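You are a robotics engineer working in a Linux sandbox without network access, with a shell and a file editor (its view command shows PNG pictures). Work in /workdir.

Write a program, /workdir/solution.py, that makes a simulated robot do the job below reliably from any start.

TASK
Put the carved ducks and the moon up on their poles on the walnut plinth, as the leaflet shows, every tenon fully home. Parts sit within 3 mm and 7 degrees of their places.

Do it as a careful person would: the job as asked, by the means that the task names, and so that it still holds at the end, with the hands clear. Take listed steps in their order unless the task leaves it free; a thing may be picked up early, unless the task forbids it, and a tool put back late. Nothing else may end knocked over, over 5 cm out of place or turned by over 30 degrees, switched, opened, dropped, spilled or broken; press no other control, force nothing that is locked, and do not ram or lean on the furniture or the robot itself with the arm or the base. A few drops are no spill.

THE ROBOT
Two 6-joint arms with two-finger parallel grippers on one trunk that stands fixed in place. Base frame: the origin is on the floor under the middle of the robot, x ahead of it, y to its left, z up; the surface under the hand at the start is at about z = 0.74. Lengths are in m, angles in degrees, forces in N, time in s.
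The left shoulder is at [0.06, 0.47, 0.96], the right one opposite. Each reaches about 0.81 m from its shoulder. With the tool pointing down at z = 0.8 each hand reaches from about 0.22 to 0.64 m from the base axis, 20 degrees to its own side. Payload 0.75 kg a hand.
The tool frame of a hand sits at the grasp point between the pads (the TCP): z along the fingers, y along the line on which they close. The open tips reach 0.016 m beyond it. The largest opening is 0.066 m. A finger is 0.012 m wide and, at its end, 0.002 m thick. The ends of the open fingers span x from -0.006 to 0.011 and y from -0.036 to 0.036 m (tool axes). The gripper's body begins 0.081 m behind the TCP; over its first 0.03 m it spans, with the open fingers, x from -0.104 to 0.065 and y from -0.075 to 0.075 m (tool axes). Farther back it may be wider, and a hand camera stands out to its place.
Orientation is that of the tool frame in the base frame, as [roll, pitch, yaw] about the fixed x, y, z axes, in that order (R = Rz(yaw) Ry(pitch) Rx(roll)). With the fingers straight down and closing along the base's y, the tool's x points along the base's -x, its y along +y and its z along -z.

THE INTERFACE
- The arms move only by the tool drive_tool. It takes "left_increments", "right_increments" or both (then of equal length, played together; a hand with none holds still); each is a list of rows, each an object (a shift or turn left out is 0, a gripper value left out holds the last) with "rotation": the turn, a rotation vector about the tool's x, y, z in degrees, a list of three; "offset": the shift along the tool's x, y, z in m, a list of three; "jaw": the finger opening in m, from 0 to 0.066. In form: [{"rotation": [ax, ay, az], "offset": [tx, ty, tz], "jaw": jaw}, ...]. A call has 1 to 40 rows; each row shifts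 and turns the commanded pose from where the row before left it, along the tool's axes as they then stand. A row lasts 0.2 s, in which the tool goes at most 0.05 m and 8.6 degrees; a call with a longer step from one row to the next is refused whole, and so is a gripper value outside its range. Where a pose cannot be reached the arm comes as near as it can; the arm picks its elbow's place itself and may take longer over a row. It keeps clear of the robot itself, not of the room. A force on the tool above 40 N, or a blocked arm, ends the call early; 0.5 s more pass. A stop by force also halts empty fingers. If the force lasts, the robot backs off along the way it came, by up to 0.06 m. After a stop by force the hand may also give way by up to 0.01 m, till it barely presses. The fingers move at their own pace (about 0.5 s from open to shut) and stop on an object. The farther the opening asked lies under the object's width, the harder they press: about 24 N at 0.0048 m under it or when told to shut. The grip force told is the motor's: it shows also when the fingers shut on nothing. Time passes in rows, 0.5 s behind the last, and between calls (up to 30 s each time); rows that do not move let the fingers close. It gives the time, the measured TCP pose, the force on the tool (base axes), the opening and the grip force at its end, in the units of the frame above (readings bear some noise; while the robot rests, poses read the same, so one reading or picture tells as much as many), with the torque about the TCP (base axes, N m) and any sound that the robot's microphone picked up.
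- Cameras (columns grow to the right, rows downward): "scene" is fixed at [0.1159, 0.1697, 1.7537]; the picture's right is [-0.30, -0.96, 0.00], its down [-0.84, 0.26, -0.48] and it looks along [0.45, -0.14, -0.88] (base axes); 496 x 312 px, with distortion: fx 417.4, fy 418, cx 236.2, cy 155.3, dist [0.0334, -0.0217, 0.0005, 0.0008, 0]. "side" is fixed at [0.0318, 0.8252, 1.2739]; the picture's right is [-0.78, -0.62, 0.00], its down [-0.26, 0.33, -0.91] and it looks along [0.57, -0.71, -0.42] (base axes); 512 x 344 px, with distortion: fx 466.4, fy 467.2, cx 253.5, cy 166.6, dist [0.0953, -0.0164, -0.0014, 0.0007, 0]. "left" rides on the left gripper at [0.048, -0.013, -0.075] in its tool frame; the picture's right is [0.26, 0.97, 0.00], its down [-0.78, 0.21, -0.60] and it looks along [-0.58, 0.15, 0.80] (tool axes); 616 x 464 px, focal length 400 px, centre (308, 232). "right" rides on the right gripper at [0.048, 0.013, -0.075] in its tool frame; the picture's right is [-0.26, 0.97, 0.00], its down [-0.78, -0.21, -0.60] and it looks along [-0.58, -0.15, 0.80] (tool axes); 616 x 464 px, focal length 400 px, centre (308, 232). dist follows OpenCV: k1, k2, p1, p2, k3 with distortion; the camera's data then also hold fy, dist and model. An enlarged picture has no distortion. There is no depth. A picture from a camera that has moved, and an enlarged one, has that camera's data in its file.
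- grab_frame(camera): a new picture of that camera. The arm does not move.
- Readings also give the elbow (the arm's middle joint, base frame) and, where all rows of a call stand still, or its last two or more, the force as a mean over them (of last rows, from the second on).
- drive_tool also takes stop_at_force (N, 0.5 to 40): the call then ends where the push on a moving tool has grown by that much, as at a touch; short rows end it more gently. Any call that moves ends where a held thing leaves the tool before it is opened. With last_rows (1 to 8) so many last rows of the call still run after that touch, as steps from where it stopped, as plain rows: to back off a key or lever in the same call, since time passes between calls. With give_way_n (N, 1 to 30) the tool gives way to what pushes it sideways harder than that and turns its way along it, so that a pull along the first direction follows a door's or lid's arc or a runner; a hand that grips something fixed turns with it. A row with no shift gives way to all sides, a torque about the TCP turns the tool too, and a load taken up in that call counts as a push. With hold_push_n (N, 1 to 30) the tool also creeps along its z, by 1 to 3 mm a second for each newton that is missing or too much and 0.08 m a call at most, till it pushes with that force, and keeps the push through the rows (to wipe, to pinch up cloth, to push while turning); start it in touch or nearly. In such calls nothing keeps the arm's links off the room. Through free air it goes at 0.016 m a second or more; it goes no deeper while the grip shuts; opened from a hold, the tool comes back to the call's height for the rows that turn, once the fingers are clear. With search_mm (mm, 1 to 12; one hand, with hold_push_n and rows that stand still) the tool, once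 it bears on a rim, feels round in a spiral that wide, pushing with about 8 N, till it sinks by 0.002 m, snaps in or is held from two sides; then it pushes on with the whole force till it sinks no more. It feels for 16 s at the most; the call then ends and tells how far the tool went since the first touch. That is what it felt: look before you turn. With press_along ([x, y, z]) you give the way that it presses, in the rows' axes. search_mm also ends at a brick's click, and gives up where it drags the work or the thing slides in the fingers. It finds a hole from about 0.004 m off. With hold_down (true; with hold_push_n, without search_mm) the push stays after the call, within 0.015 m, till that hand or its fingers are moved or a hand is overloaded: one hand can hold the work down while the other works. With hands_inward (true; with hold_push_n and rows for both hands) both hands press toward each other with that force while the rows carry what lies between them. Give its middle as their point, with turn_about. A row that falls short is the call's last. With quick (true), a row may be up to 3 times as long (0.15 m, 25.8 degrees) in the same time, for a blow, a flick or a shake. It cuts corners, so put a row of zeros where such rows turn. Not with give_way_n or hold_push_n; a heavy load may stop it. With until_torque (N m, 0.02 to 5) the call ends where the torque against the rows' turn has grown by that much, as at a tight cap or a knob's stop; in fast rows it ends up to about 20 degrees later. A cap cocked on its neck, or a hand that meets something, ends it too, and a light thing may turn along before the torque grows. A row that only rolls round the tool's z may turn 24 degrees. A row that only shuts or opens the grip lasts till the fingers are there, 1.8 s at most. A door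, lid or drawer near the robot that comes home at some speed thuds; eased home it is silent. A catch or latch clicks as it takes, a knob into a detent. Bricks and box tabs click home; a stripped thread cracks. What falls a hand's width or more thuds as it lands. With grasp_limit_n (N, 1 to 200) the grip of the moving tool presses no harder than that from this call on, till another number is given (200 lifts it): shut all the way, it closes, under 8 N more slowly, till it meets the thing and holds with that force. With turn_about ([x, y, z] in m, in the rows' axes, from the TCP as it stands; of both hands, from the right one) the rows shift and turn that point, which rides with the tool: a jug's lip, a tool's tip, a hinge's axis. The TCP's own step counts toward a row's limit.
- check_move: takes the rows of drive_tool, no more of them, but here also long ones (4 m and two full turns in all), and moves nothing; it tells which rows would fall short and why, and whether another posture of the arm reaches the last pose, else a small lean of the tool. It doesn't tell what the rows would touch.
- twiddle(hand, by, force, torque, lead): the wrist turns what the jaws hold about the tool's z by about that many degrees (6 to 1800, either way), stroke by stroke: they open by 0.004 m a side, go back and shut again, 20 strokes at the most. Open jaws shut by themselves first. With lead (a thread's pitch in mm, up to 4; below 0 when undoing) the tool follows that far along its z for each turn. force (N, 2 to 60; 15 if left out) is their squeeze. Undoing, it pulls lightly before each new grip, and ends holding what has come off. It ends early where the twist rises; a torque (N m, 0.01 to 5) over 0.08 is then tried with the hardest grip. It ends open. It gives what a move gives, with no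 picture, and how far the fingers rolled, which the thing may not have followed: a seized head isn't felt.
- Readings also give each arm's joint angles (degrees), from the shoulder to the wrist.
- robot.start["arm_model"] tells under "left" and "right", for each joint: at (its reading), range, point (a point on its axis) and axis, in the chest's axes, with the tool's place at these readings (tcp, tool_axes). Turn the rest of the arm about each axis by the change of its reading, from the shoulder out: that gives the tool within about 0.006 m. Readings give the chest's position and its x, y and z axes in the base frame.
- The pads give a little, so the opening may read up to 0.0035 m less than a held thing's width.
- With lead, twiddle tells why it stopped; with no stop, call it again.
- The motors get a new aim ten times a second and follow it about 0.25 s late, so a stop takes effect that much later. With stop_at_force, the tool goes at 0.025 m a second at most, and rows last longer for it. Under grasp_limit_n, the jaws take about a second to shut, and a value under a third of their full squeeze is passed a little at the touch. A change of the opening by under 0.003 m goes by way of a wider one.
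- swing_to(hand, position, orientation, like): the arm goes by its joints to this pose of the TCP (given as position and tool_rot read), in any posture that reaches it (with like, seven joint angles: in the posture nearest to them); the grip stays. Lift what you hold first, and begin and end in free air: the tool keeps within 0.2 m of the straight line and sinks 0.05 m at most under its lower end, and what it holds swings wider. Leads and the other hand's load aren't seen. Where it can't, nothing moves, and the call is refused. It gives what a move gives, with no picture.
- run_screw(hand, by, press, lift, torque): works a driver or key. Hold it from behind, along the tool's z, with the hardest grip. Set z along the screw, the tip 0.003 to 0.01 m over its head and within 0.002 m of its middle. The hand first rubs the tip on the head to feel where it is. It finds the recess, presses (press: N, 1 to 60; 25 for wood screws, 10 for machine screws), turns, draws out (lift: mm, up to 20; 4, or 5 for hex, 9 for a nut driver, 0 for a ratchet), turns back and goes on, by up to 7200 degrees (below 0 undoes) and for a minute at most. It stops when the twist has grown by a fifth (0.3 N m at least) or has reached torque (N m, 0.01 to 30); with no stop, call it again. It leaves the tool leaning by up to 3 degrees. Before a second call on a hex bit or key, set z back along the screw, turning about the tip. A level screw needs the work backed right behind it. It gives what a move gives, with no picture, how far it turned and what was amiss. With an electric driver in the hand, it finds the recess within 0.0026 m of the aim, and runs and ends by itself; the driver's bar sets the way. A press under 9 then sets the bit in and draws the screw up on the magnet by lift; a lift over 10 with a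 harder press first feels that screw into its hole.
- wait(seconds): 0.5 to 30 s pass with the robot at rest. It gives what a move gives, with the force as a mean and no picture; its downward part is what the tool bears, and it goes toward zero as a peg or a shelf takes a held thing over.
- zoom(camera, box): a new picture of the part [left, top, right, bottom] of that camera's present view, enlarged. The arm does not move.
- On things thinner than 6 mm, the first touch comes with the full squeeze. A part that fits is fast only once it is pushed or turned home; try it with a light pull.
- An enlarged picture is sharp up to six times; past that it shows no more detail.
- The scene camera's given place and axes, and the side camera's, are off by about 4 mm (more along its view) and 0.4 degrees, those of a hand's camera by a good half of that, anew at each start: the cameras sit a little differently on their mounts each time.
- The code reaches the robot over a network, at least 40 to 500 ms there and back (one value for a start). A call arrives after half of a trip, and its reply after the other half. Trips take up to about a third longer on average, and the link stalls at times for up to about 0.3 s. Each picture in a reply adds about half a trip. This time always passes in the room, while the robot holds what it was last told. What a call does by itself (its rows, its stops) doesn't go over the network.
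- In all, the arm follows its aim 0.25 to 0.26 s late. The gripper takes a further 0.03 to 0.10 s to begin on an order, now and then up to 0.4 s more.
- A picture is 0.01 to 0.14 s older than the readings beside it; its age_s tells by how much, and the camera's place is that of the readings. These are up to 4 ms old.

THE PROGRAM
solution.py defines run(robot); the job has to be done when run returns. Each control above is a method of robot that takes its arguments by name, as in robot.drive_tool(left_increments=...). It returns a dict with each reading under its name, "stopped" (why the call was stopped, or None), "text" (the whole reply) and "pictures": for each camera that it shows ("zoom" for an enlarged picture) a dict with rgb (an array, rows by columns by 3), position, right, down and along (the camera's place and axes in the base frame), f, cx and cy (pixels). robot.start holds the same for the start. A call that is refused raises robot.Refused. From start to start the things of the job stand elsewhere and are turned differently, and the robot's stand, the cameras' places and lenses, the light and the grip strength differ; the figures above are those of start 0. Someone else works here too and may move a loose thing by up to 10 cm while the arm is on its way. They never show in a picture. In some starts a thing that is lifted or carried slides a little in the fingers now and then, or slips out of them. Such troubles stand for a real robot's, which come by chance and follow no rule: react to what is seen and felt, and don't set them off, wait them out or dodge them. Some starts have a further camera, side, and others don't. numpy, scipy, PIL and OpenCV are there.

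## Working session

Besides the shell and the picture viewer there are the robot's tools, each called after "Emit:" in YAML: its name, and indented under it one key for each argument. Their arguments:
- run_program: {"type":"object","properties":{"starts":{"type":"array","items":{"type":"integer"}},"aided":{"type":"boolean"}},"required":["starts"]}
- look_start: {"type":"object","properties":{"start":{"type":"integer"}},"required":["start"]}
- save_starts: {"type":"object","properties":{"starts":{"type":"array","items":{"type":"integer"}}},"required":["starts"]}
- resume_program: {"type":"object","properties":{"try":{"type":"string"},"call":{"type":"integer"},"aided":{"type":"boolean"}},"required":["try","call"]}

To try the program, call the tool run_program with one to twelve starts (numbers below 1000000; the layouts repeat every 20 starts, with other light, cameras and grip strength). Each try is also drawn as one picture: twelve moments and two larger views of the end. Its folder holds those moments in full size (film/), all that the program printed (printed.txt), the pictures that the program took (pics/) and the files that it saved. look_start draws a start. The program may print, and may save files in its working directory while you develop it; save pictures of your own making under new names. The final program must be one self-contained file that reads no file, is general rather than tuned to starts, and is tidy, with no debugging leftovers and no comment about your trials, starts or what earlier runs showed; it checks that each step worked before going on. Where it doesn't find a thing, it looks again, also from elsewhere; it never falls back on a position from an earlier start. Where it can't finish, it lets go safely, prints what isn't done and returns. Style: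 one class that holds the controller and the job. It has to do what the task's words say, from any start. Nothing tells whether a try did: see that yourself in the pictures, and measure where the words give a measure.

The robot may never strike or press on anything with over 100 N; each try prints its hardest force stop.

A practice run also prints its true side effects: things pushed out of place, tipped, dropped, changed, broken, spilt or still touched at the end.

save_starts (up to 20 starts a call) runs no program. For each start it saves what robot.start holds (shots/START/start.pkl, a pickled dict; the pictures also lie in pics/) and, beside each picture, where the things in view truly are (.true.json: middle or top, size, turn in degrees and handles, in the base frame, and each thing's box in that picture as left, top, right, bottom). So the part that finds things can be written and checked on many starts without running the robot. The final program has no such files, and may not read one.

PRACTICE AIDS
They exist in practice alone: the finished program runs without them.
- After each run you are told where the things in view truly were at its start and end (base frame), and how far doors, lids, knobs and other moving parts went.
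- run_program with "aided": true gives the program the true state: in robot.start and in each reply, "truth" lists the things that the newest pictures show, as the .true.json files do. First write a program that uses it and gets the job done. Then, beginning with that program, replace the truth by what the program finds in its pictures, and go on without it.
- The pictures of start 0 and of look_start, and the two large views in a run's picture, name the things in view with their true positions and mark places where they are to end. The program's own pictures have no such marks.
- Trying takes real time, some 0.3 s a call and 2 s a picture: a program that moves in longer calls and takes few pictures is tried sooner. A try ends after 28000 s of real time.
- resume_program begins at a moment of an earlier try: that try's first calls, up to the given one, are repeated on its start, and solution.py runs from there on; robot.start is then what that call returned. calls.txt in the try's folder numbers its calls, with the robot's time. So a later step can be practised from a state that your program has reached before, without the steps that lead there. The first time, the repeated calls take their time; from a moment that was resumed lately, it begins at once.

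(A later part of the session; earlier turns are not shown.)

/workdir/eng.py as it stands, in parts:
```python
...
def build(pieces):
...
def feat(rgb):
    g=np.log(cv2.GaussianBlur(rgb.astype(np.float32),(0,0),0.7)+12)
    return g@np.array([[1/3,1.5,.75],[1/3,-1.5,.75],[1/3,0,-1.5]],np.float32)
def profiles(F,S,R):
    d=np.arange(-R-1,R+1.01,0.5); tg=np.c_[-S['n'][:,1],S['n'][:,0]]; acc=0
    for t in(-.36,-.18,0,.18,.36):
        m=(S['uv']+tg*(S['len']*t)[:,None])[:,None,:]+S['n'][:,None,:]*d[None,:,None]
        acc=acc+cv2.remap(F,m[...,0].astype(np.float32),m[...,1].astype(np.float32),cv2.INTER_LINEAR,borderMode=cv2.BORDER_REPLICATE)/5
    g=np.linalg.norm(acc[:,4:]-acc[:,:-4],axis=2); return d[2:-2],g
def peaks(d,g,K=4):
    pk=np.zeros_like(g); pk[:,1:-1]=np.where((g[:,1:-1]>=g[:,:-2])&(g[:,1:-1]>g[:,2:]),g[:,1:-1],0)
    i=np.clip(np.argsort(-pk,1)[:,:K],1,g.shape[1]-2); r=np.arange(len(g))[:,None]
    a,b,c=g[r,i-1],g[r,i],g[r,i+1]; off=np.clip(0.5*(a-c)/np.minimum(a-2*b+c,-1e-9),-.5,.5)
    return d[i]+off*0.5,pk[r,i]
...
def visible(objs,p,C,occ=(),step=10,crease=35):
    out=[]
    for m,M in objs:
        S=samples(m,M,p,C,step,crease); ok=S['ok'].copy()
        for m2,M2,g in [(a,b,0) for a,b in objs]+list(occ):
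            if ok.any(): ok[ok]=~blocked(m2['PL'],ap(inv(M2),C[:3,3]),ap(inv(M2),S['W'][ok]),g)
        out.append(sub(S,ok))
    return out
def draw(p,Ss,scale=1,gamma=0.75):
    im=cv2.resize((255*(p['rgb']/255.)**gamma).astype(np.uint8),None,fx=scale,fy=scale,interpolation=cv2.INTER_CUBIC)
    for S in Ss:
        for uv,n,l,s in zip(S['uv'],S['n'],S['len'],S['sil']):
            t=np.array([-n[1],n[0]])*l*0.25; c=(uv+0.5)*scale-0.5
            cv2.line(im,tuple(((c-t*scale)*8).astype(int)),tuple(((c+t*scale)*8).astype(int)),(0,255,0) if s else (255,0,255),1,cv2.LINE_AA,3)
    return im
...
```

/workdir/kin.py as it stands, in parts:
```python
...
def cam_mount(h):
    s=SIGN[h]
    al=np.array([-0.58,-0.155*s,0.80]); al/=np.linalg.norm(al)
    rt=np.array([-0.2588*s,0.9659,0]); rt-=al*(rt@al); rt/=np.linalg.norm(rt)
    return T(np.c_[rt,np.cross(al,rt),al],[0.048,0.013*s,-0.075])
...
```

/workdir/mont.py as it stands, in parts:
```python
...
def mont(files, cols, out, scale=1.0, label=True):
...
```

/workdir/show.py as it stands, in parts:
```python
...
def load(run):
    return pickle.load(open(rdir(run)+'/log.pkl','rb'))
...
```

View /workdir/start0/pics/000_scene.png

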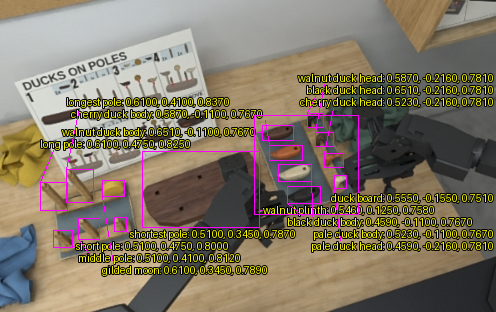

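```bash
cd /workdir; cat show.py views.py rect.py b2.py bundle.py mont.py plan1.py; ls runs runs/*|head -80; cat solution.py
```

```text
import sys,pickle,numpy as np,cv2,glob
from mont import mont
def rdir(run):
    a=str(run).split('_'); return sorted(glob.glob(f'runs/{int(a[0]):03d}_start'+(a[1] if len(a)>1 else '*')))[0]
def load(run):
    return pickle.load(open(rdir(run)+'/log.pkl','rb'))
if __name__=='__main__':
    L=load(sys.argv[1]); ims=[]
    for k in sys.argv[4:]:
        im=L[int(k)]['rgb'].copy(); cv2.putText(im,k+' '+L[int(k)]['tag'],(4,14),0,0.5,(255,255,0)); ims.append(im)
    mont(ims,int(sys.argv[2]),'tmp/a.png',float(sys.argv[3]))
from shapes import *; from show import load
def truth_of(i): return pickle.load(open(f'shots/{i}/start.pkl','rb')) and json.load(open(f'shots/{i}/pics/000_scene.true.json'))['things']
import pickle
def occ_of(p,C):
    for h in SIGN:
        if p['tag'].endswith(h):
            w=p['read'][h+'_grip_width']; return [(build(finger(w,-1)+finger(w,1)),C@inv(cam_mount(h)),0.003)]
    return []
if __name__=='__main__':
    P=params(); sc=scene(P); V=[]
    for run,st in(('4',0),('5_6',6),('5_13',13),('5_8',8)):
        G=groups(truth_of(st)); objs=[(build(pc),G[g]@M) for g,pc,M in sc]; L=load(run); cur=None
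        for i,p in enumerate(L):
            if run=='4' and i>=30: break
            if not p['tag'].split()[-1].startswith('z'):
                C=pic_pose(p); C=coarse(p,C,objs,occ_of(p,C),rng=50 if run=='4' else 8,rots=(-4,-2,0,2,4) if run=='4' else (0,))
                V.append(dict(run=run,st=st,C=C,pics=[p],ids=[i])); E=inv(pic_pose(p))@C; print(run,i,E[:3,3]*1000,rv(E[:3,:3])/D)
            elif i not in(8,17) or run=='4': V[-1]['pics'].append(p); V[-1]['ids'].append(i)
    pickle.dump(V,open('tmp/views.pkl','wb'))
    from mont import mont
    ims=[]
    for v in V[:9]:
        G=groups(truth_of(v['st'])); objs=[(build(pc),G[g]@M) for g,pc,M in sc]; p=v['pics'][0]
        ims.append(draw(p,visible(objs,p,v['C'],occ_of(p,v['C']))))
    mont(ims,3,'tmp/a.png',0.9)
from kin import *
import cv2
def proj(p,C,P):
    c=ap(inv(C),P); x=c[...,0]/c[...,2]; y=c[...,1]/c[...,2]
    if 'dist' in p:
        k1,k2,p1,p2,k3=p['dist']; r=x*x+y*y; g=1+r*(k1+r*(k2+r*k3))
        x,y=x*g+2*p1*x*y+p2*(r+2*x*x),y*g+p1*(r+2*y*y)+2*p2*x*y
    return np.stack([p['f']*x+p['cx'],p.get('fy',p['f'])*y+p['cy']],-1)
def rect(p,C,O,U,V,ur,vr,s,grid=10,gamma=0.7):
    "u to the right, v up, in mm"
    u=np.arange(ur[0],ur[1],1/s); v=np.arange(vr[1],vr[0],-1/s)
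    P=np.array(O)+(u[None,:,None]*np.array(U)+v[:,None,None]*np.array(V))/1000
    m=proj(p,C,P).astype(np.float32)
    im=cv2.remap(p['rgb'],m[...,0],m[...,1],cv2.INTER_CUBIC); im=(255*(im/255.)**gamma).astype(np.uint8)
    ov=im.copy()
    for a in range(int(np.ceil(ur[0]/grid))*grid,int(ur[1]),grid):
        x=int(round((a-ur[0])*s)); cv2.line(ov,(x,0),(x,im.shape[0]),(0,255,255),1); cv2.putText(im,str(a),(x+1,10),0,0.33,(255,0,255)); cv2.putText(ov,str(a),(x+1,10),0,0.33,(255,0,255))
    for a in range(int(np.ceil(vr[0]/grid))*grid,int(vr[1]),grid):
        y=int(round((vr[1]-a)*s)); cv2.line(ov,(0,y),(im.shape[1],y),(0,255,255),1); cv2.putText(im,str(a),(0,y-1),0,0.33,(255,0,255)); cv2.putText(ov,str(a),(0,y-1),0,0.33,(255,0,255))
    return cv2.addWeighted(im,0.75,ov,0.25,0)
from bundle import *
V,G=pickle.load(open('tmp/views2.pkl','rb')); P=params()
bundle(V,G,P,[],[.7])
bundle(V,G,P,list(P),[.5,.4,.3,.25],sp=0.7,crease=18)
import bundle as B; B.FIX.discard(('neckhole',2))
bundle(V,G,P,list(P),[.25,.2,.2],sp=0.7,crease=18)
save(V,G,P)
for k in P: print(k,P[k])
overlay(V,G,P,[('4',i) for i in(16,17,21,23,24,20)],crease=18)
from shapes import *; from views import truth_of, occ_of
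import pickle,sys
np.set_printoptions(precision=2,suppress=True,linewidth=200)
FIX={('board',0),('board',1),('board',9),('rack',8),('rack',9),('pl',0),('neck',0),('neck',1),('neck',13),('pole',3),('rings',13),('rings',17),('rack',0),('rack',1),('pole',4),('pole',5),('neckhole',2)}
def verts(P): return [ap(M,np.vstack([p for _,p in pc])) for g,pc,M in scene(P)]
def bundle(V,G,P,free,sched,sp=1.5,crease=35,prior=None):
    keys=[(k,i) for k in free for i in range(len(P[k])) if (k,i) not in FIX]; sts=sorted(G); names=['plinth','rack','board']
    nP=len(keys); nG=9*len(sts); N=nP+nG+6*len(V); prior=prior or {k:P[k].copy() for k in P}
    for sig in sched:
        sc=scene(P); ms=[build(pc) for _,pc,_ in sc]; V0=verts(P); dV=[]
        for k,i in keys:
            Q={a:b.copy() for a,b in P.items()}; Q[k][i]+=0.01; dV.append([(a-b)/0.01 for a,b in zip(verts(Q),V0)])
        dV=[np.stack([d[o] for d in dV],-1) if nP else np.zeros(V0[o].shape+(0,)) for o in range(len(sc))]
        data=[]
        for vi,v in enumerate(V):
            g=G[v['st']]; objs=[(m,g[n]@M) for m,(n,_,M) in zip(ms,sc)]; C=v['C']
            for p in v['pics']:
                if 'dist' in p: continue
                F=feat(p['rgb']); Ss=visible(objs,p,C,occ_of(p,C),crease=crease)
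                for o,S in enumerate(Ss):
                    if not len(S['t']): continue
                    n=sc[o][0]; t=S['t'][:,None]; Pg=V0[o][S['a']]*(1-t)+V0[o][S['b']]*t; W=ap(g[n],Pg); c=ap(inv(C),W)
                    pxmm=p['f']/c[:,2]/1000
                    R=int(min(40,max(4,3*sig*np.median(pxmm)+2))); dk,wk=peaks(*profiles(F,S,R))
                    a=np.c_[S['n']*p['f']/c[:,2:],-(S['n']*c[:,:2]).sum(1)*p['f']/c[:,2]**2]
                    J=np.zeros((len(c),N)); J[:,nP+nG+6*vi:nP+nG+6*vi+6]=np.c_[-a,-np.cross(c,a)]
                    ag=a@C[:3,:3].T@g[n][:3,:3]; j=nP+9*sts.index(v['st'])+3*names.index(n)
                    J[:,j:j+3]=np.c_[ag[:,:2],np.cross(Pg,ag)[:,2]]
                    J[:,:nP]=np.einsum('ni,nik->nk',ag,dV[o][S['a']]*(1-t[...,None])+dV[o][S['b']]*t[...,None])
                    wk=np.minimum(wk/0.25,1)*wk/(wk.max(1,keepdims=True)+1e-9)*np.where(S['sil']|S['flat'],1,0.4)[:,None]
                    data.append((J.astype(np.float32),dk,wk,np.hypot(sig*pxmm,0.5)))
        J=np.vstack([d[0] for d in data]); dk,wk,s=[np.concatenate([d[k] for d in data]) for k in(1,2,3)]
        w0=np.zeros(N); x0=np.zeros(N)
        for j,(k,i) in enumerate(keys): w0[j]=1/(sp if k not in('sect','se') else 0.05)**2; x0[j]=prior[k][i]-P[k][i]
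        for a,st in enumerate(sts):
            g0=groups(truth_of(st))
            for b,n in enumerate(names):
                j=nP+9*a+3*b; E=inv(G[st][n])@g0[n]; w0[j:j+3]=[1/.0002**2,1/.0002**2,1/(.2*D)**2]; x0[j:j+3]=[E[0,3],E[1,3],rv(E[:3,:3])[2]]
        for vi,v in enumerate(V):
            j=nP+nG+6*vi; E=inv(v['C'])@pic_pose(v['pics'][0]); hand=v['pics'][0]['tag'].split()[-1] in SIGN
            w0[j:j+6]=[1/(.015 if hand else .004)**2]*3+[1/((4 if hand else .4)*D)**2]*3; x0[j:j+6]=np.r_[E[:3,3],rv(E[:3,:3])]
        x=np.zeros(N)
        for it in range(6):
            r=dk-(J@x)[:,None]; pk=wk*np.exp(-.5*(r/s[:,None])**2); tot=pk.sum(1); w=tot/(tot+0.1)/s**2/8
            d=(pk*dk).sum(1)/(tot+1e-12); Jw=J*w[:,None].astype(np.float32)
            x=np.linalg.solve((Jw.T.astype(float)@J)+np.diag(w0),Jw.T@d+w0*x0)
        print(sig,len(J),(tot/(tot+.1)).mean())
        for j,(k,i) in enumerate(keys): P[k][i]+=x[j]
        for a,st in enumerate(sts):
            for b,n in enumerate(names):
                j=nP+9*a+3*b; G[st][n]=G[st][n]@T(Rz(x[j+2]),[x[j],x[j+1],0])
        for vi,v in enumerate(V): v['C']=v['C']@tw(x[nP+nG+6*vi:nP+nG+6*vi+6])
def save(V,G,P):
    pickle.dump((V,G),open('tmp/views2.pkl','wb')); json.dump({k:np.round(v,3).tolist() for k,v in P.items()},open('params.json','w'))
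def overlay(V,G,P,sel,cols=3,scale=1,crease=35):
    from mont import mont
    sc=scene(P); ms=[build(pc) for _,pc,_ in sc]; ims=[]
    for run,i in sel:
        v=[v for v in V if v['run']==run and i in v['ids']][0]; p=v['pics'][v['ids'].index(i)]
        objs=[(m,G[v['st']][n]@M) for m,(n,_,M) in zip(ms,sc)]
        ims.append(draw(p,visible(objs,p,v['C'],occ_of(p,v['C']),crease=crease)))
    mont(ims,cols,'tmp/a.png',scale)
if __name__=='__main__':
    V=pickle.load(open('tmp/views.pkl','rb')); G={st:groups(truth_of(st)) for st in(0,6,13,8)}; P=params()
    bundle(V,G,P,[],[4,3,2])
    bundle(V,G,P,list(P),[2,1.5,1,1,.6,.4,.3])
    save(V,G,P)
    for k in P: print(k,P[k])
    for v in V: E=inv(pic_pose(v['pics'][0]))@v['C']; print(v['run'],v['ids'][0],E[:3,3]*1000,rv(E[:3,:3])/D)
    overlay(V,G,P,[('4',i) for i in(2,7,10,16,17,21,23,28)]+[('5_8',13)])
import sys, numpy as np
from PIL import Image, ImageDraw
def mont(files, cols, out, scale=1.0, label=True):
    ims=[Image.open(f).convert('RGB') if isinstance(f,str) else Image.fromarray(f) for f in files]
    ims=[im.resize((int(im.width*scale),int(im.height*scale)),Image.LANCZOS) for im in ims]
    w=max(i.width for i in ims);h=max(i.height for i in ims)
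    rows=(len(ims)+cols-1)//cols
    M=Image.new('RGB',(w*cols,h*rows))
    for k,im in enumerate(ims):
        if label and isinstance(files[k],str):
            ImageDraw.Draw(im).text((2,2),'/'.join(files[k].split('/')[-3:]),fill=(255,255,0))
        M.paste(im,((k%cols)*w,(k//cols)*h))
    M.save(out)
if __name__=='__main__':
    mont(sys.argv[4:],int(sys.argv[2]),sys.argv[1],float(sys.argv[3]))
from dev import *
L=[
('left',[0.546,0.125,0.777],0.30,toolR(-20,20),[[0.546,0.21,0.777],[0.546,0.04,0.777]],2),
('left',[0.56,0.41,0.8],0.33,toolR(0,-10),[[0.51,0.345,0.82],[0.61,0.345,0.79]],4),
('left',[0.56,0.41,0.82],0.3,toolR(0,30),[[0.51,0.345,0.8],[0.61,0.345,0.79]],3),
('left',[0.51,0.345,0.8],0.19,toolR(-25,40),[[0.51,0.345,0.8],[0.61,0.345,0.79]],2),
('left',[0.546,0.125,0.777],0.36,toolR(-30,35,180),[[0.546,0.21,0.777],[0.546,0.04,0.777]],2),
('right',[0.5,-0.155,0.77],0.25,toolR(0,15),[[0.523,-0.11,0.77],[0.459,-0.22,0.79],[0.587,-0.11,0.77]],3),
('right',[0.459,-0.17,0.78],0.2,toolR(0,50),[[0.459,-0.11,0.77],[0.459,-0.22,0.79]],2),
('right',[0.523,-0.155,0.78],0.26,toolR(60,10),[[0.523,-0.11,0.77],[0.459,-0.22,0.79],[0.523,-0.22,0.79]],3),
('right',[0.523,-0.155,0.77],0.3,toolR(35,35,180),[[0.523,-0.11,0.77],[0.459,-0.22,0.8],[0.587,-0.11,0.77]],3),
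]
if __name__=='__main__':
    for h,t,d,R,_,_ in L:
        M=look(h,t,d,R); q=ik(h,M); print(h,M[:3,3],(M@cam_mount(h))[:3,3],None if q is None else (q/D).round())
runs:
002_start0
003_start0
004_start0
005_start13
005_start6
005_start8
006_start8
007_start8

runs/002_start0:
calls.txt
film
film.png
pics
printed.txt
solution.py

runs/003_start0:
calls.txt
film
film.png
pics
printed.txt
solution.py

runs/004_start0:
calls.txt
film
film.png
log.pkl
pics
printed.txt
solution.py

runs/005_start13:
calls.txt
film
film.png
log.pkl
pics
printed.txt
solution.py

runs/005_start6:
calls.txt
film
film.png
log.pkl
pics
printed.txt
solution.py

runs/005_start8:
calls.txt
film
film.png
log.pkl
pics
printed.txt
solution.py

runs/006_start8:
calls.txt
film
film.png
log.pkl
pics
printed.txt
solution.py

runs/007_start8:
calls.txt
film
film.png
log.pkl
pics
printed.txt
solution.py
import sys; sys.path.insert(0,'/workdir')
from dev import *
def run(robot):
    d=Dev(robot)
    d.swing('right',T(toolR(0,0),[0.3,-0.45,1.0]))
    for az,tilt,roll,jaw in((8,10,0,.066),(8,10,0,.016),(-82,10,0,.016),(-82,10,0,.04)):
        M=T(toolR(az,tilt,roll),[0.42,0.2,0.93]); d.jaw('left',jaw); d.go('left',M,2)
        d.grab('left'); d.zoom('side',ap(M,[-0.02,0,-0.11]),2.2); d.zoom('side',ap(M,[0,0,-0.03]),5)
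    d.save()
```

```bash
cd /workdir; cat shots/0/pics/000_scene.true.json | head -c 2500; echo; cat shots/0/pics/000_scene.json; python3 -c "
import pickle
for r in ['004','005_start6','006','007']:
    import glob
    for f in glob.glob('runs/%s*/log.pkl'%r):
        L=pickle.load(open(f,'rb')); print(f,[(i,p['tag']) for i,p in enumerate(L)])
"
```

```text
{"time_s": 0.0, "things": [{"name": "walnut plinth", "centre": [0.546, 0.125, 0.758], "size": [0.306, 0.13, 0.037], "yaw": -85.0, "tilt": 0, "foot_top_z": [0.74, 0.777], "box": [142, 151, 259, 227]}, {"name": "shortest pole", "centre": [0.51, 0.345, 0.787], "size": [0.016, 0.016, 0.073], "yaw": -90.0, "tilt": 0, "foot_top_z": [0.751, 0.824], "box": [114, 217, 126, 231]}, {"name": "cherry duck body", "centre": [0.587, -0.11, 0.767], "size": [0.091, 0.031, 0.037], "yaw": -90.0, "tilt": 0, "foot_top_z": [0.749, 0.786], "box": [269, 145, 302, 160]}, {"name": "cherry duck head", "centre": [0.523, -0.216, 0.781], "size": [0.045, 0.015, 0.061], "yaw": -90.0, "tilt": 0, "foot_top_z": [0.751, 0.812], "box": [324, 153, 343, 167]}, {"name": "short pole", "centre": [0.51, 0.475, 0.8], "size": [0.016, 0.016, 0.098], "yaw": -90.0, "tilt": 0, "foot_top_z": [0.751, 0.849], "box": [53, 230, 72, 247]}, {"name": "black duck body", "centre": [0.459, -0.11, 0.767], "size": [0.091, 0.031, 0.037], "yaw": -90.0, "tilt": 0, "foot_top_z": [0.749, 0.786], "box": [287, 186, 320, 203]}, {"name": "black duck head", "centre": [0.651, -0.216, 0.781], "size": [0.045, 0.015, 0.061], "yaw": -90.0, "tilt": 0, "foot_top_z": [0.751, 0.812], "box": [307, 113, 323, 127]}, {"name": "middle pole", "centre": [0.51, 0.41, 0.812], "size": [0.016, 0.016, 0.123], "yaw": -90.0, "tilt": 0, "foot_top_z": [0.751, 0.874], "box": [78, 218, 99, 239]}, {"name": "pale duck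 body", "centre": [0.523, -0.11, 0.767], "size": [0.091, 0.031, 0.037], "yaw": -90.0, "tilt": 0, "foot_top_z": [0.749, 0.786], "box": [278, 164, 311, 181]}, {"name": "pale duck head", "centre": [0.459, -0.216, 0.781], "size": [0.045, 0.015, 0.061], "yaw": -90.0, "tilt": 0, "foot_top_z": [0.751, 0.812], "box": [334, 175, 346, 188]}, {"name": "long pole", "centre": [0.61, 0.475, 0.825], "size": [0.016, 0.016, 0.148], "yaw": -90.0, "tilt": 0, "foot_top_z": [0.751, 0.899], "box": [40, 182, 67, 210]}, {"name": "walnut duck body", "centre": [0.651, -0.11, 0.767], "size": [0.091, 0.031, 0.037], "yaw": -90.0, "tilt": 0, "foot_top_z": [0.749, 0.786], "box": [262, 125, 293, 140]}, {"name": "walnut duck head", "centre": [0.587, -0.216, 0.781], "size": [0.045, 0.015, 0.061], "yaw": -90.0, "tilt": 0, "foot_top_z": [0.751, 0.812], "box": [315, 132, 333, 146]}, {"name": "longest pole", "centre": [0.61, 0.41, 0.837], "size": [0.016, 0.016, 0.173], "yaw": -90.0, "tilt": 0, "foot_top_z": [0.751, 0.924], "box": [66, 169, 93, 202]}, {"name": "gilded moon", "centr
{"position": [0.1159, 0.1697, 1.7537], "right": [-0.2954, -0.9554, 0.0], "down": [-0.8406, 0.2599, -0.4753], "along": [0.4541, -0.1404, -0.8798], "f": 417.4, "cx": 236.2, "cy": 155.3, "fy": 418.0, "dist": [0.0334, -0.0217, 0.0005, 0.0008, 0], "model": "radial", "age_s": 0.03}runs/004_start0/log.pkl [(0, 'v0 left'), (1, 'v0 zleft'), (2, 'v0 zleft'), (3, 'v1 left'), (4, 'v1 zleft'), (5, 'v1 zleft'), (6, 'v2 left'), (7, 'v2 zleft'), (8, 'v2 zleft'), (9, 'v3 left'), (10, 'v3 zleft'), (11, 'v3 zleft'), (12, 'v4 left'), (13, 'v4 zleft'), (14, 'v4 zleft'), (15, 'v5 right'), (16, 'v5 zright'), (17, 'v5 zright'), (18, 'v5 zright'), (19, 'v6 right'), (20, 'v6 zright'), (21, 'v6 zright'), (22, 'v7 right'), (23, 'v7 zright'), (24, 'v7 zright'),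 (25, 'v7 zright'), (26, 'v8 right'), (27, 'v8 zright'), (28, 'v8 zright'), (29, 'v8 zright'), (30, ' zscene'), (31, ' zscene'), (32, ' zscene'), (33, ' zscene'), (34, ' zscene'), (35, ' zside'), (36, ' zside'), (37, ' zside'), (38, ' zside'), (39, ' zside')]
runs/005_start6/log.pkl [(0, ' scene'), (1, ' zscene'), (2, ' zscene'), (3, ' zscene'), (4, ' zscene'), (5, ' zscene'), (6, ' zscene'), (7, ' zscene'), (8, ' zscene'), (9, ' side'), (10, ' zside'), (11, ' zside'), (12, ' zside'), (13, ' zside'), (14, ' zside'), (15, ' zside'), (16, ' zside'), (17, ' zside')]
runs/006_start8/log.pkl [(0, ' left'), (1, ' zside'), (2, ' zscene'), (3, ' left'), (4, ' zside'), (5, ' zscene'), (6, ' left'), (7, ' zside'), (8, ' zscene'), (9, ' left'), (10, ' zside'), (11, ' zscene'), (12, ' left'), (13, ' zside'), (14, ' zscene'), (15, ' left'), (16, ' zside'), (17, ' zscene')]
runs/007_start8/log.pkl [(0, ' left'), (1, ' zside'), (2, ' zside'), (3, ' left'), (4, ' zside'), (5, ' zside'), (6, ' left'), (7, ' zside'), (8, ' zside'), (9, ' left'), (10, ' zside'), (11, ' zside')]
```

```bash
cd /workdir; python3 show.py 4 3 1 2 7 10 16 17 21 23 28 31; cp tmp/a.png tmp/b.png; python3 show.py 4 2 1.5 30 35 36 37
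```

```text
(no output)
```

View /workdir/tmp/b.png

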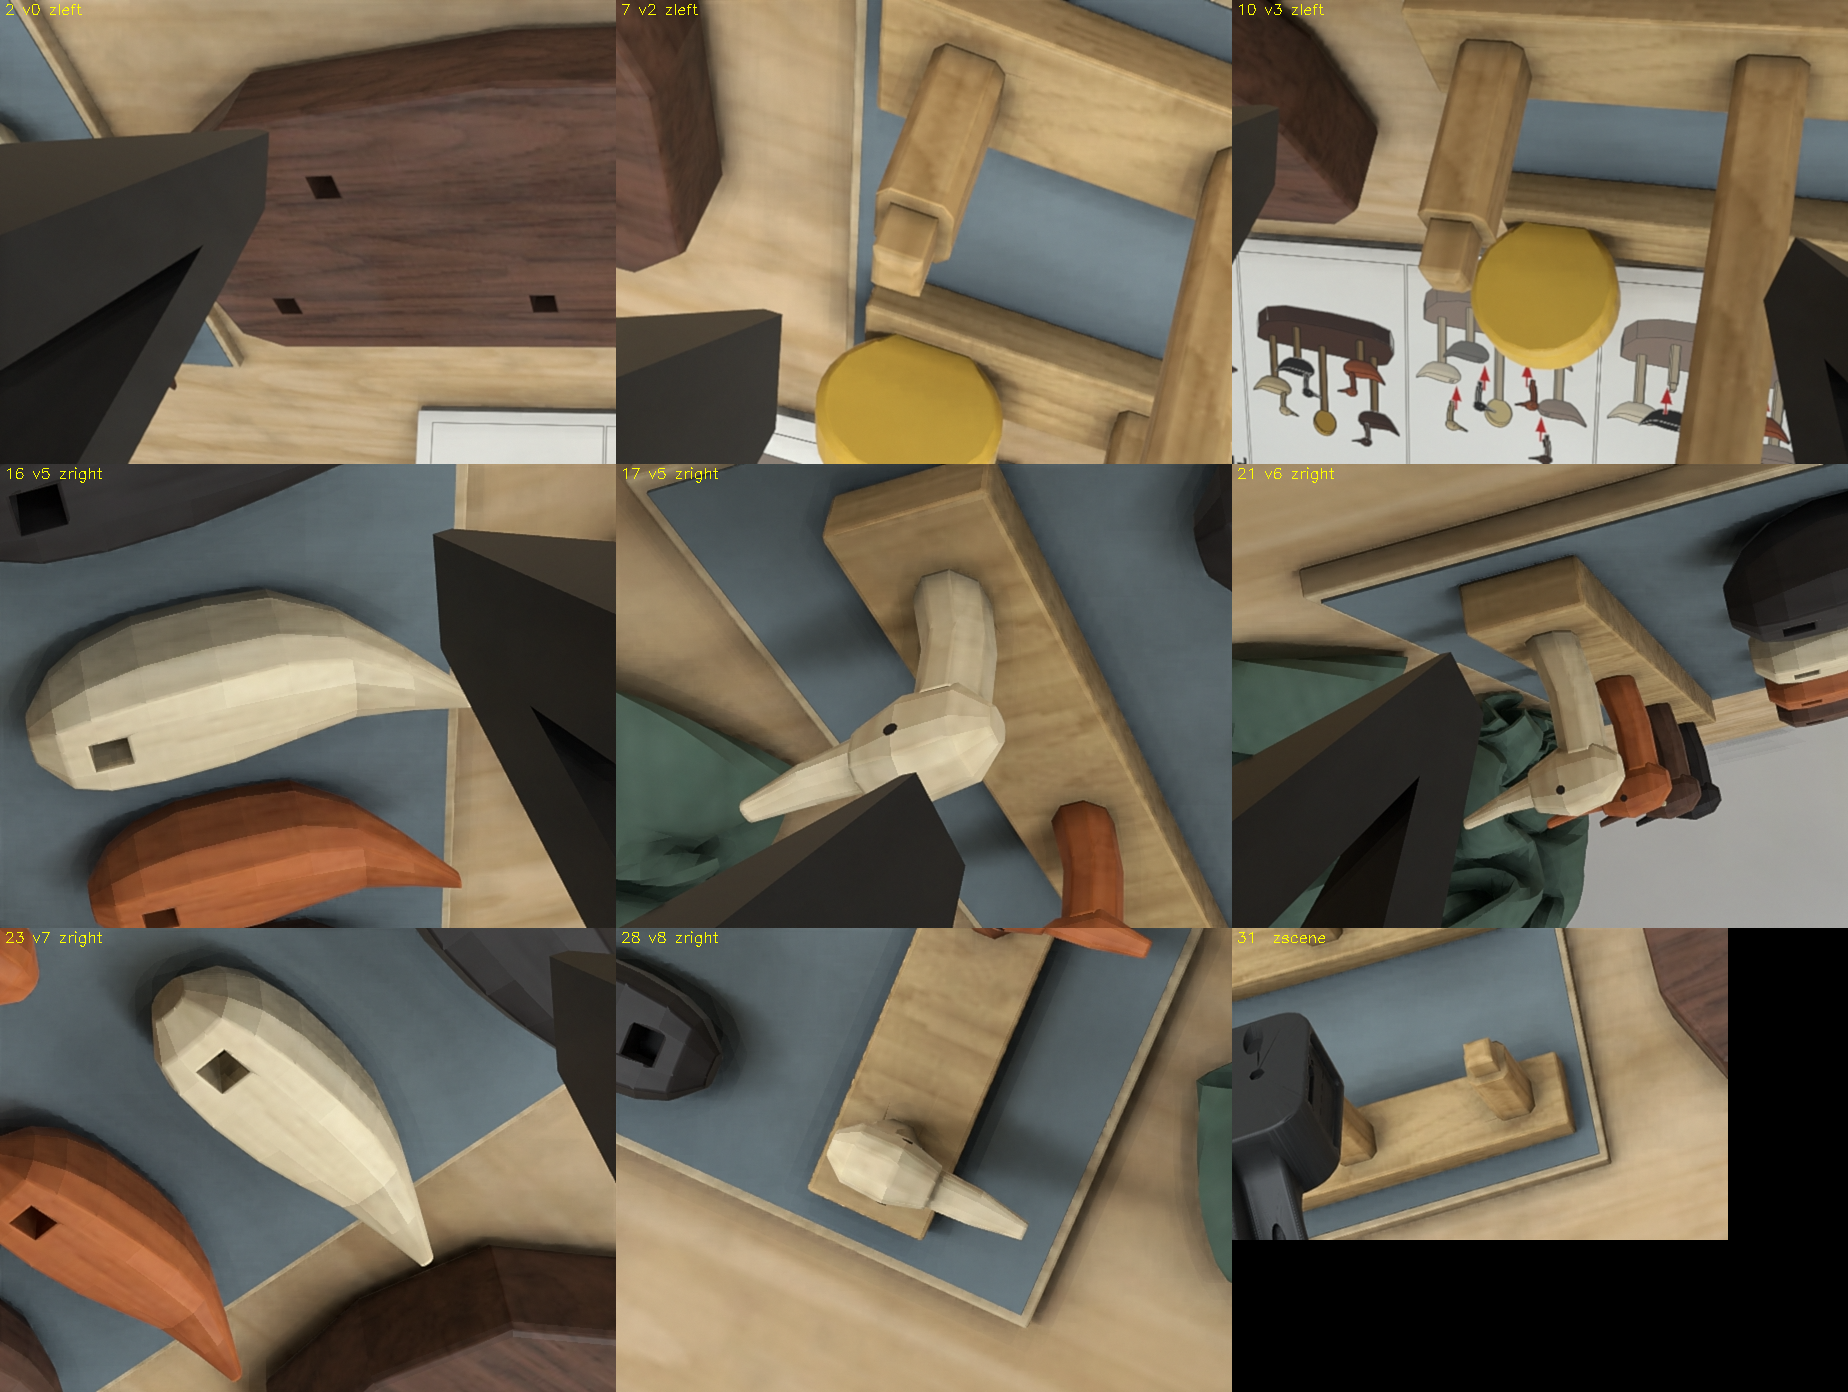

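View /workdir/tmp/a.png

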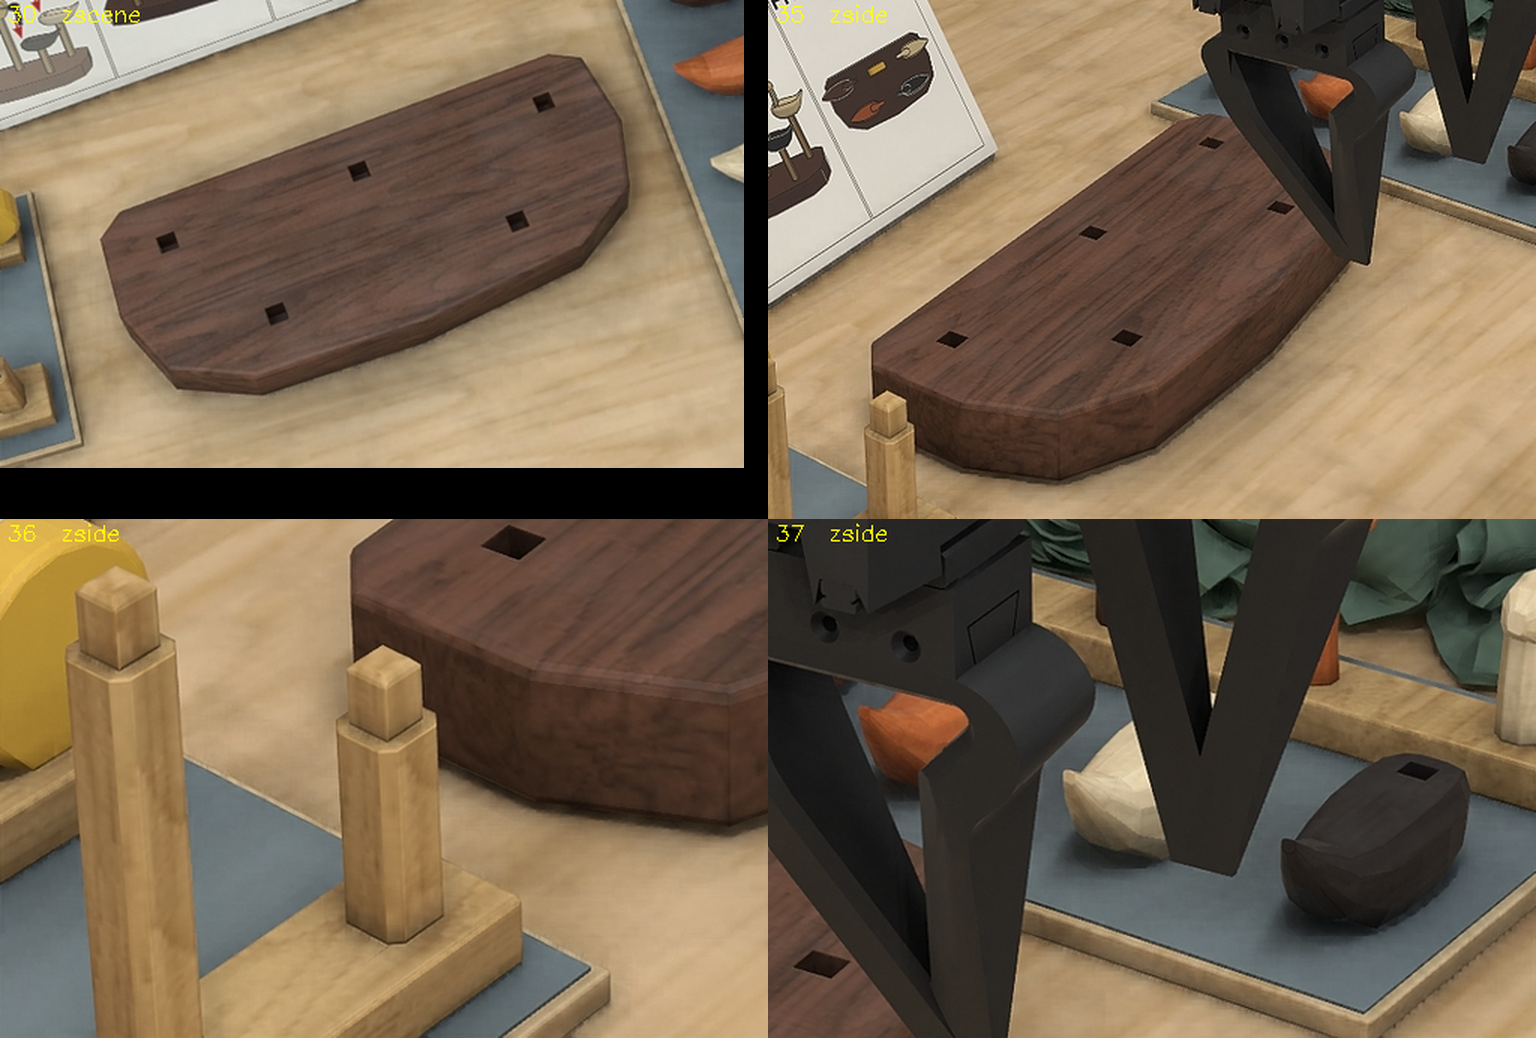

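```bash
cd /workdir; cat > fing.py <<'E'
from shapes import *; from show import load; from mont import mont
import pickle
def fing(w,side,v):
    x0,x1,t,zt,a0,a1,yi,b0,b1,yo=v
    return [('s',np.array([[x,side*(w*500+y),z] for x,y,z in[(x0,0,zt),(x1,0,zt),(x0,t,zt),(x1,t,zt),(a0,yi,-45),(a1,yi,-45),(b0,yo,-45),(b1,yo,-45)]])/1000)]
if __name__=='__main__':
    L=load(7); v=[-2.5,7.5,2,16,-24,30,5,-24,30,27]; ims=[]
    for i in (0,3,9):
        p=L[i]; w=p['read']['left_grip_width']; print(w)
        ims.append(draw(p,visible([(build(fing(w,-1,v)+fing(w,1,v)),T())],p,cam_mount('left')),gamma=0.45))
    for i in (1,2,3):
        s=pickle.load(open(f'shots/{i}/start.pkl','rb')); p=s['pictures']['right']; w=s['right_grip_width']
        ims.append(draw(p,visible([(build(fing(w,-1,v)+fing(w,1,v)),T())],p,cam_mount('right')),gamma=0.45))
    mont(ims,3,'tmp/a.png')
E
python3 fing.py
python3 - <<'E'
import json,numpy as np
for i in range(20):
    t={x['name']:x for x in json.load(open(f'/workdir/shots/{i}/pics/000_scene.true.json'))['things']}
    if i==0: print([(k,v['centre'],v['size'],v['yaw']) for k,v in t.items() if 'pole' not in k and 'duck' not in k])
    print(i,[t[k]['centre'][0] for k in sorted(t) if 'duck' in k],[t[k]['foot_top_z'][0] for k in t if 'plinth' in k])
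E
```

```text
0.0659
0.0157
0.0399
[('walnut plinth', [0.546, 0.125, 0.758], [0.306, 0.13, 0.037], -85.0), ('gilded moon', [0.61, 0.345, 0.789], [0.052, 0.018, 0.049], -90.0)]
0 [0.459, 0.651, 0.587, 0.523, 0.555, 0.523, 0.459, 0.651, 0.587] [0.74]
1 [0.459, 0.651, 0.587, 0.523, 0.523, 0.459, 0.651, 0.587] [0.74]
2 [0.459, 0.651, 0.587, 0.523, 0.555, 0.523, 0.459, 0.651, 0.587] [0.74]
3 [0.459, 0.651, 0.587, 0.523, 0.523, 0.459, 0.651, 0.587] [0.74]
4 [0.459, 0.651, 0.587, 0.523, 0.555, 0.523, 0.459, 0.651, 0.587] [0.74]
5 [0.459, 0.651, 0.587, 0.523, 0.555, 0.523, 0.459, 0.651, 0.587] [0.74]
6 [0.459, 0.651, 0.587, 0.523, 0.523, 0.459, 0.651, 0.587] [0.74]
7 [0.459, 0.651, 0.587, 0.523, 0.555, 0.523, 0.459, 0.651, 0.587] [0.74]
8 [0.459, 0.651, 0.587, 0.523, 0.555, 0.523, 0.459, 0.651, 0.587] [0.74]
9 [0.459, 0.651, 0.587, 0.523, 0.523, 0.459, 0.651, 0.587] [0.74]
10 [0.459, 0.651, 0.587, 0.523, 0.555, 0.523, 0.459, 0.651, 0.587] [0.74]
11 [0.459, 0.651, 0.587, 0.523, 0.555, 0.523, 0.459, 0.651, 0.587] [0.74]
12 [0.459, 0.651, 0.587, 0.523, 0.555, 0.523, 0.459, 0.651, 0.587] [0.74]
13 [0.459, 0.651, 0.587, 0.523, 0.555, 0.523, 0.459, 0.651, 0.587] [0.74]
14 [0.459, 0.651, 0.587, 0.523, 0.555, 0.523, 0.459, 0.651, 0.587] [0.74]
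15 [0.459, 0.651, 0.587, 0.523, 0.555, 0.523, 0.459, 0.651, 0.587] [0.74]
16 [0.459, 0.651, 0.587, 0.523, 0.555, 0.523, 0.459, 0.651, 0.587] [0.74]
17 [0.459, 0.651, 0.587, 0.523, 0.555, 0.523, 0.459, 0.651, 0.587] [0.74]
18 [0.459, 0.651, 0.587, 0.523, 0.523, 0.459, 0.651, 0.587] [0.74]
19 [0.459, 0.651, 0.587, 0.523, 0.555, 0.523, 0.459, 0.651, 0.587] [0.74]
```

View /workdir/tmp/a.png

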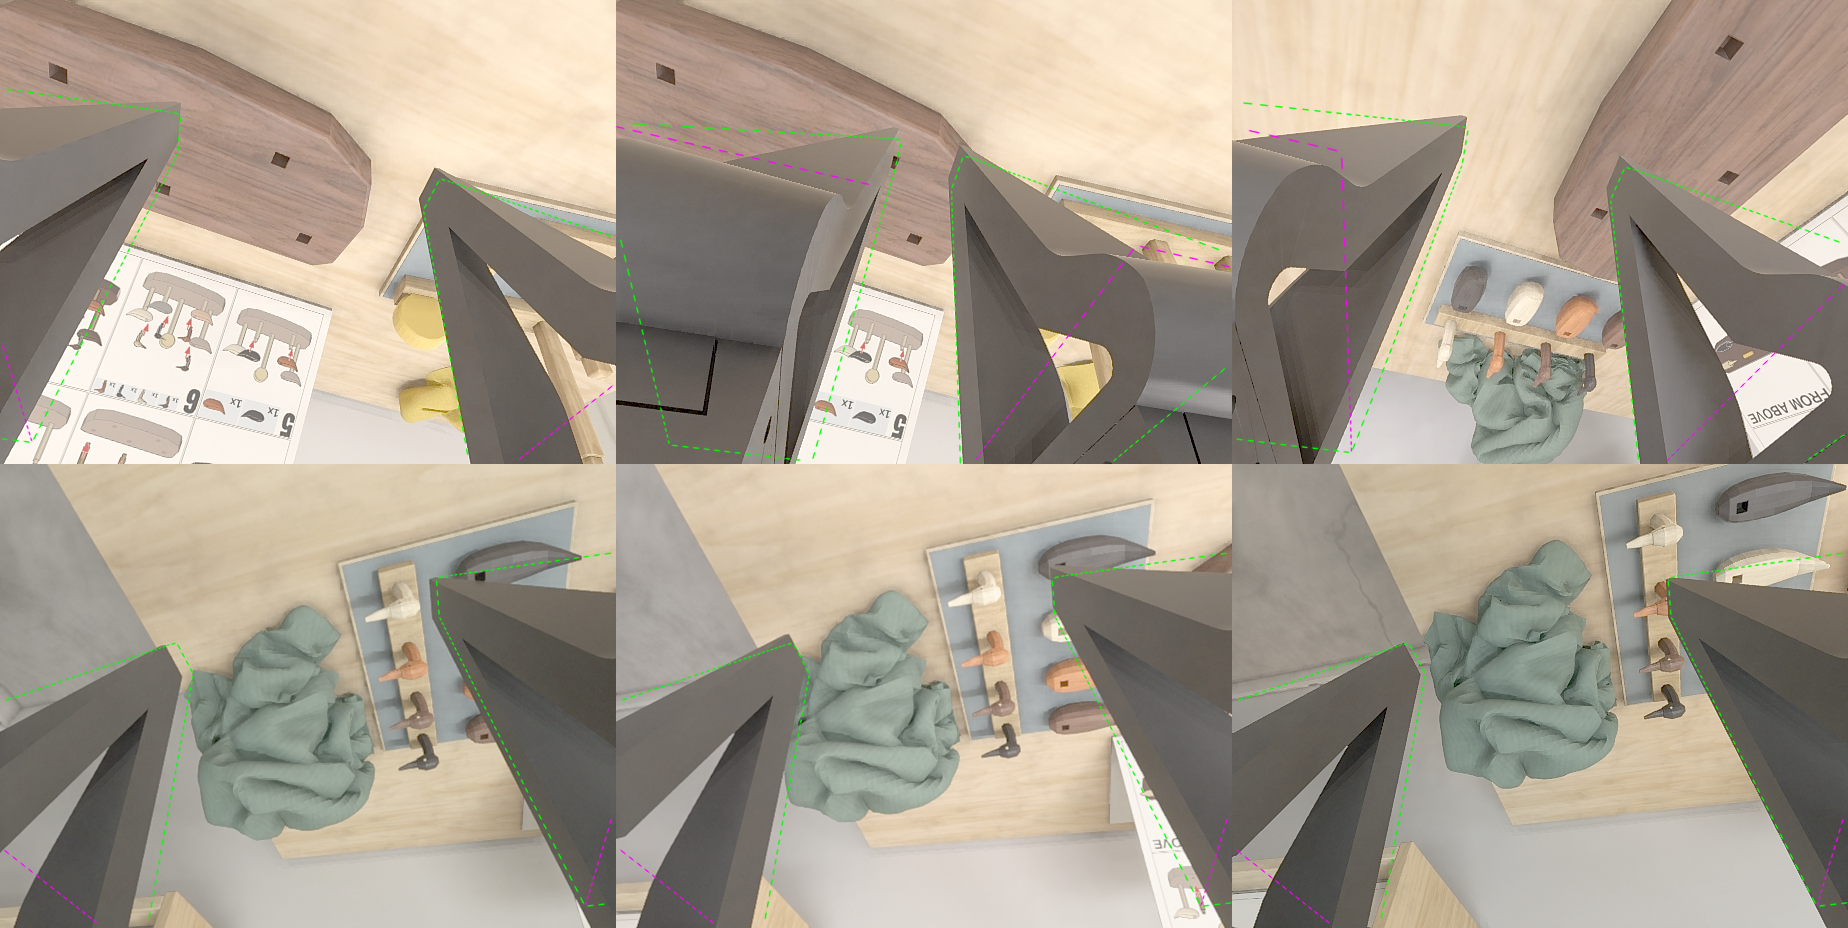

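```bash
cd /workdir; cat > fing2.py <<'E'
from fing import *
from scipy.optimize import least_squares
np.set_printoptions(precision=2,suppress=True,linewidth=200)
def fing(w,side,v):
    x0,x1,t,zt,a0,a1,yi0,yi1,b0,b1,yo,y0=v
    return [('s',np.array([[x,side*(w*500+y),z] for x,y,z in[(x0,y0,zt),(x1,y0,zt),(x0,t,zt),(x1,t,zt),(a0,yi0,-45),(a1,yi1,-45),(b0,yo,-45),(b1,yo,-45)]])/1000)]
V=[]
for i in range(20):
    s=pickle.load(open(f'shots/{i}/start.pkl','rb'))
    for h in SIGN: V.append(dict(h=h,pics=[(s['pictures'][h],s[h+'_grip_width'])],x=np.zeros(6)))
L=load(7); V[16]['pics']+=[(L[i],L[i]['read']['left_grip_width']) for i in(0,3,6,9)]
for v in V: v['F']=[feat(p['rgb']) for p,w in v['pics']]
P=np.array([-2.5,7.5,2,16,-24,30,8,8,-18,24,25,0.]); P0=P.copy()
for sig in(8,6,4,3,2,1.5,1,.7,.7):
    rows=[];N=len(P)+6*len(V)
    for vi,v in enumerate(V):
        C=cam_mount(v['h'])@tw(v['x'])
        for (p,w),F in zip(v['pics'],v['F']):
            pcs=lambda Q:fing(w,-1,Q)+fing(w,1,Q)
            m=build(pcs(P)); S=visible([(m,T())],p,C)[0]; t=S['t'][:,None]
            pt=lambda Q:(lambda W:W[S['a']]*(1-t)+W[S['b']]*t)(np.vstack([a for _,a in pcs(Q)]))
            W=pt(P); k=(W[:,2]>-0.025)&S['sil']
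            c=ap(inv(C),W); a=np.c_[S['n']*p['f']/c[:,2:],-(S['n']*c[:,:2]).sum(1)*p['f']/c[:,2]**2]
            J=np.zeros((len(c),N)); J[:,len(P)+6*vi:len(P)+6*vi+6]=np.c_[-a,-np.cross(c,a)]
            for j in range(len(P)):
                Q=P.copy(); Q[j]+=.01; J[:,j]=((pt(Q)-W)/.01*(a@C[:3,:3].T)).sum(1)
            dk,wk=peaks(*profiles(F,S,int(3*sig+3))); wk=np.minimum(wk/.4,1)*wk/(wk.max(1,keepdims=True)+1e-9)
            rows.append((J[k],dk[k],wk[k]))
    J,dk,wk=[np.concatenate([r[k] for r in rows]) for k in range(3)]
    sp=np.full(len(P),3.); sp[3]=0.1
    w0=np.r_[1/sp**2,np.tile([1/.0015**2]*3+[1/(.25*D)**2]*3,len(V))]; x0=np.r_[P0-P,-np.concatenate([v['x'] for v in V])]; x=np.zeros(N)
    for it in range(6):
        r=dk-(J@x)[:,None]; pk=wk*np.exp(-.5*(r/sig)**2); tot=pk.sum(1); w=tot/(tot+.05)/sig**2/3; d=(pk*dk).sum(1)/(tot+1e-12); Jw=J*w[:,None]
        x=np.linalg.solve(Jw.T@J+np.diag(w0),Jw.T@d+w0*x0)
    P+=x[:len(P)]
    for vi,v in enumerate(V): v['x']+=x[len(P)+6*vi:][:6]
    print(sig,(tot/(tot+.05)).mean().round(2),P)
X=np.array([v['x'] for v in V]); print(X.mean(0)*1000,X.std(0)*1000)
ims=[]
for vi,k in((16,1),(16,2),(16,4),(3,0),(5,0),(7,0)):
    v=V[vi]; p,w=v['pics'][k]; ims.append(draw(p,visible([(build(fing(w,-1,P)+fing(w,1,P)),T())],p,cam_mount(v['h'])@tw(v['x'])),gamma=.5))
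mont(ims,3,'tmp/a.png')
E
python3 fing2.py
```

```text
8 0.95 [ -1.64   7.9    5.62  16.   -23.26  25.75   6.42  16.3  -18.    23.1   24.74   0.2 ]
6 0.95 [ -1.51   8.06   3.68  16.   -22.36  24.6    5.97  16.05 -18.    22.66  24.86   0.16]
4 0.95 [ -1.47   8.39   2.59  16.   -22.74  25.85   6.17   7.42 -18.    21.61  27.4    0.2 ]
3 0.95 [ -1.4    8.51   2.22  15.99 -22.81  25.67   6.2    7.44 -18.    21.45  27.74   0.21]
2 0.95 [ -1.33   8.59   2.01  15.99 -22.64  25.25   6.1    7.15 -18.    21.42  27.78   0.18]
1.5 0.94 [ -1.29   8.63   1.9   15.97 -22.45  30.     5.98   8.   -18.    21.4   27.79   0.14]
1 0.8 [ -1.27   8.41   1.57  15.97 -21.93  30.37   5.72   3.74 -18.    23.34  24.66   0.15]
0.7 0.81 [ -1.22   8.55   2.    15.96 -22.04  29.69   5.78   3.54 -18.    21.02  29.22   0.12]
0.7 0.84 [ -1.22   8.56   2.    15.96 -21.95  28.58   5.75   5.34 -18.    20.9   29.11   0.13]
[ 0.37 -0.12  0.19  0.22  0.36  0.25] [1.04 1.44 2.91 2.14 1.86 2.92]
```

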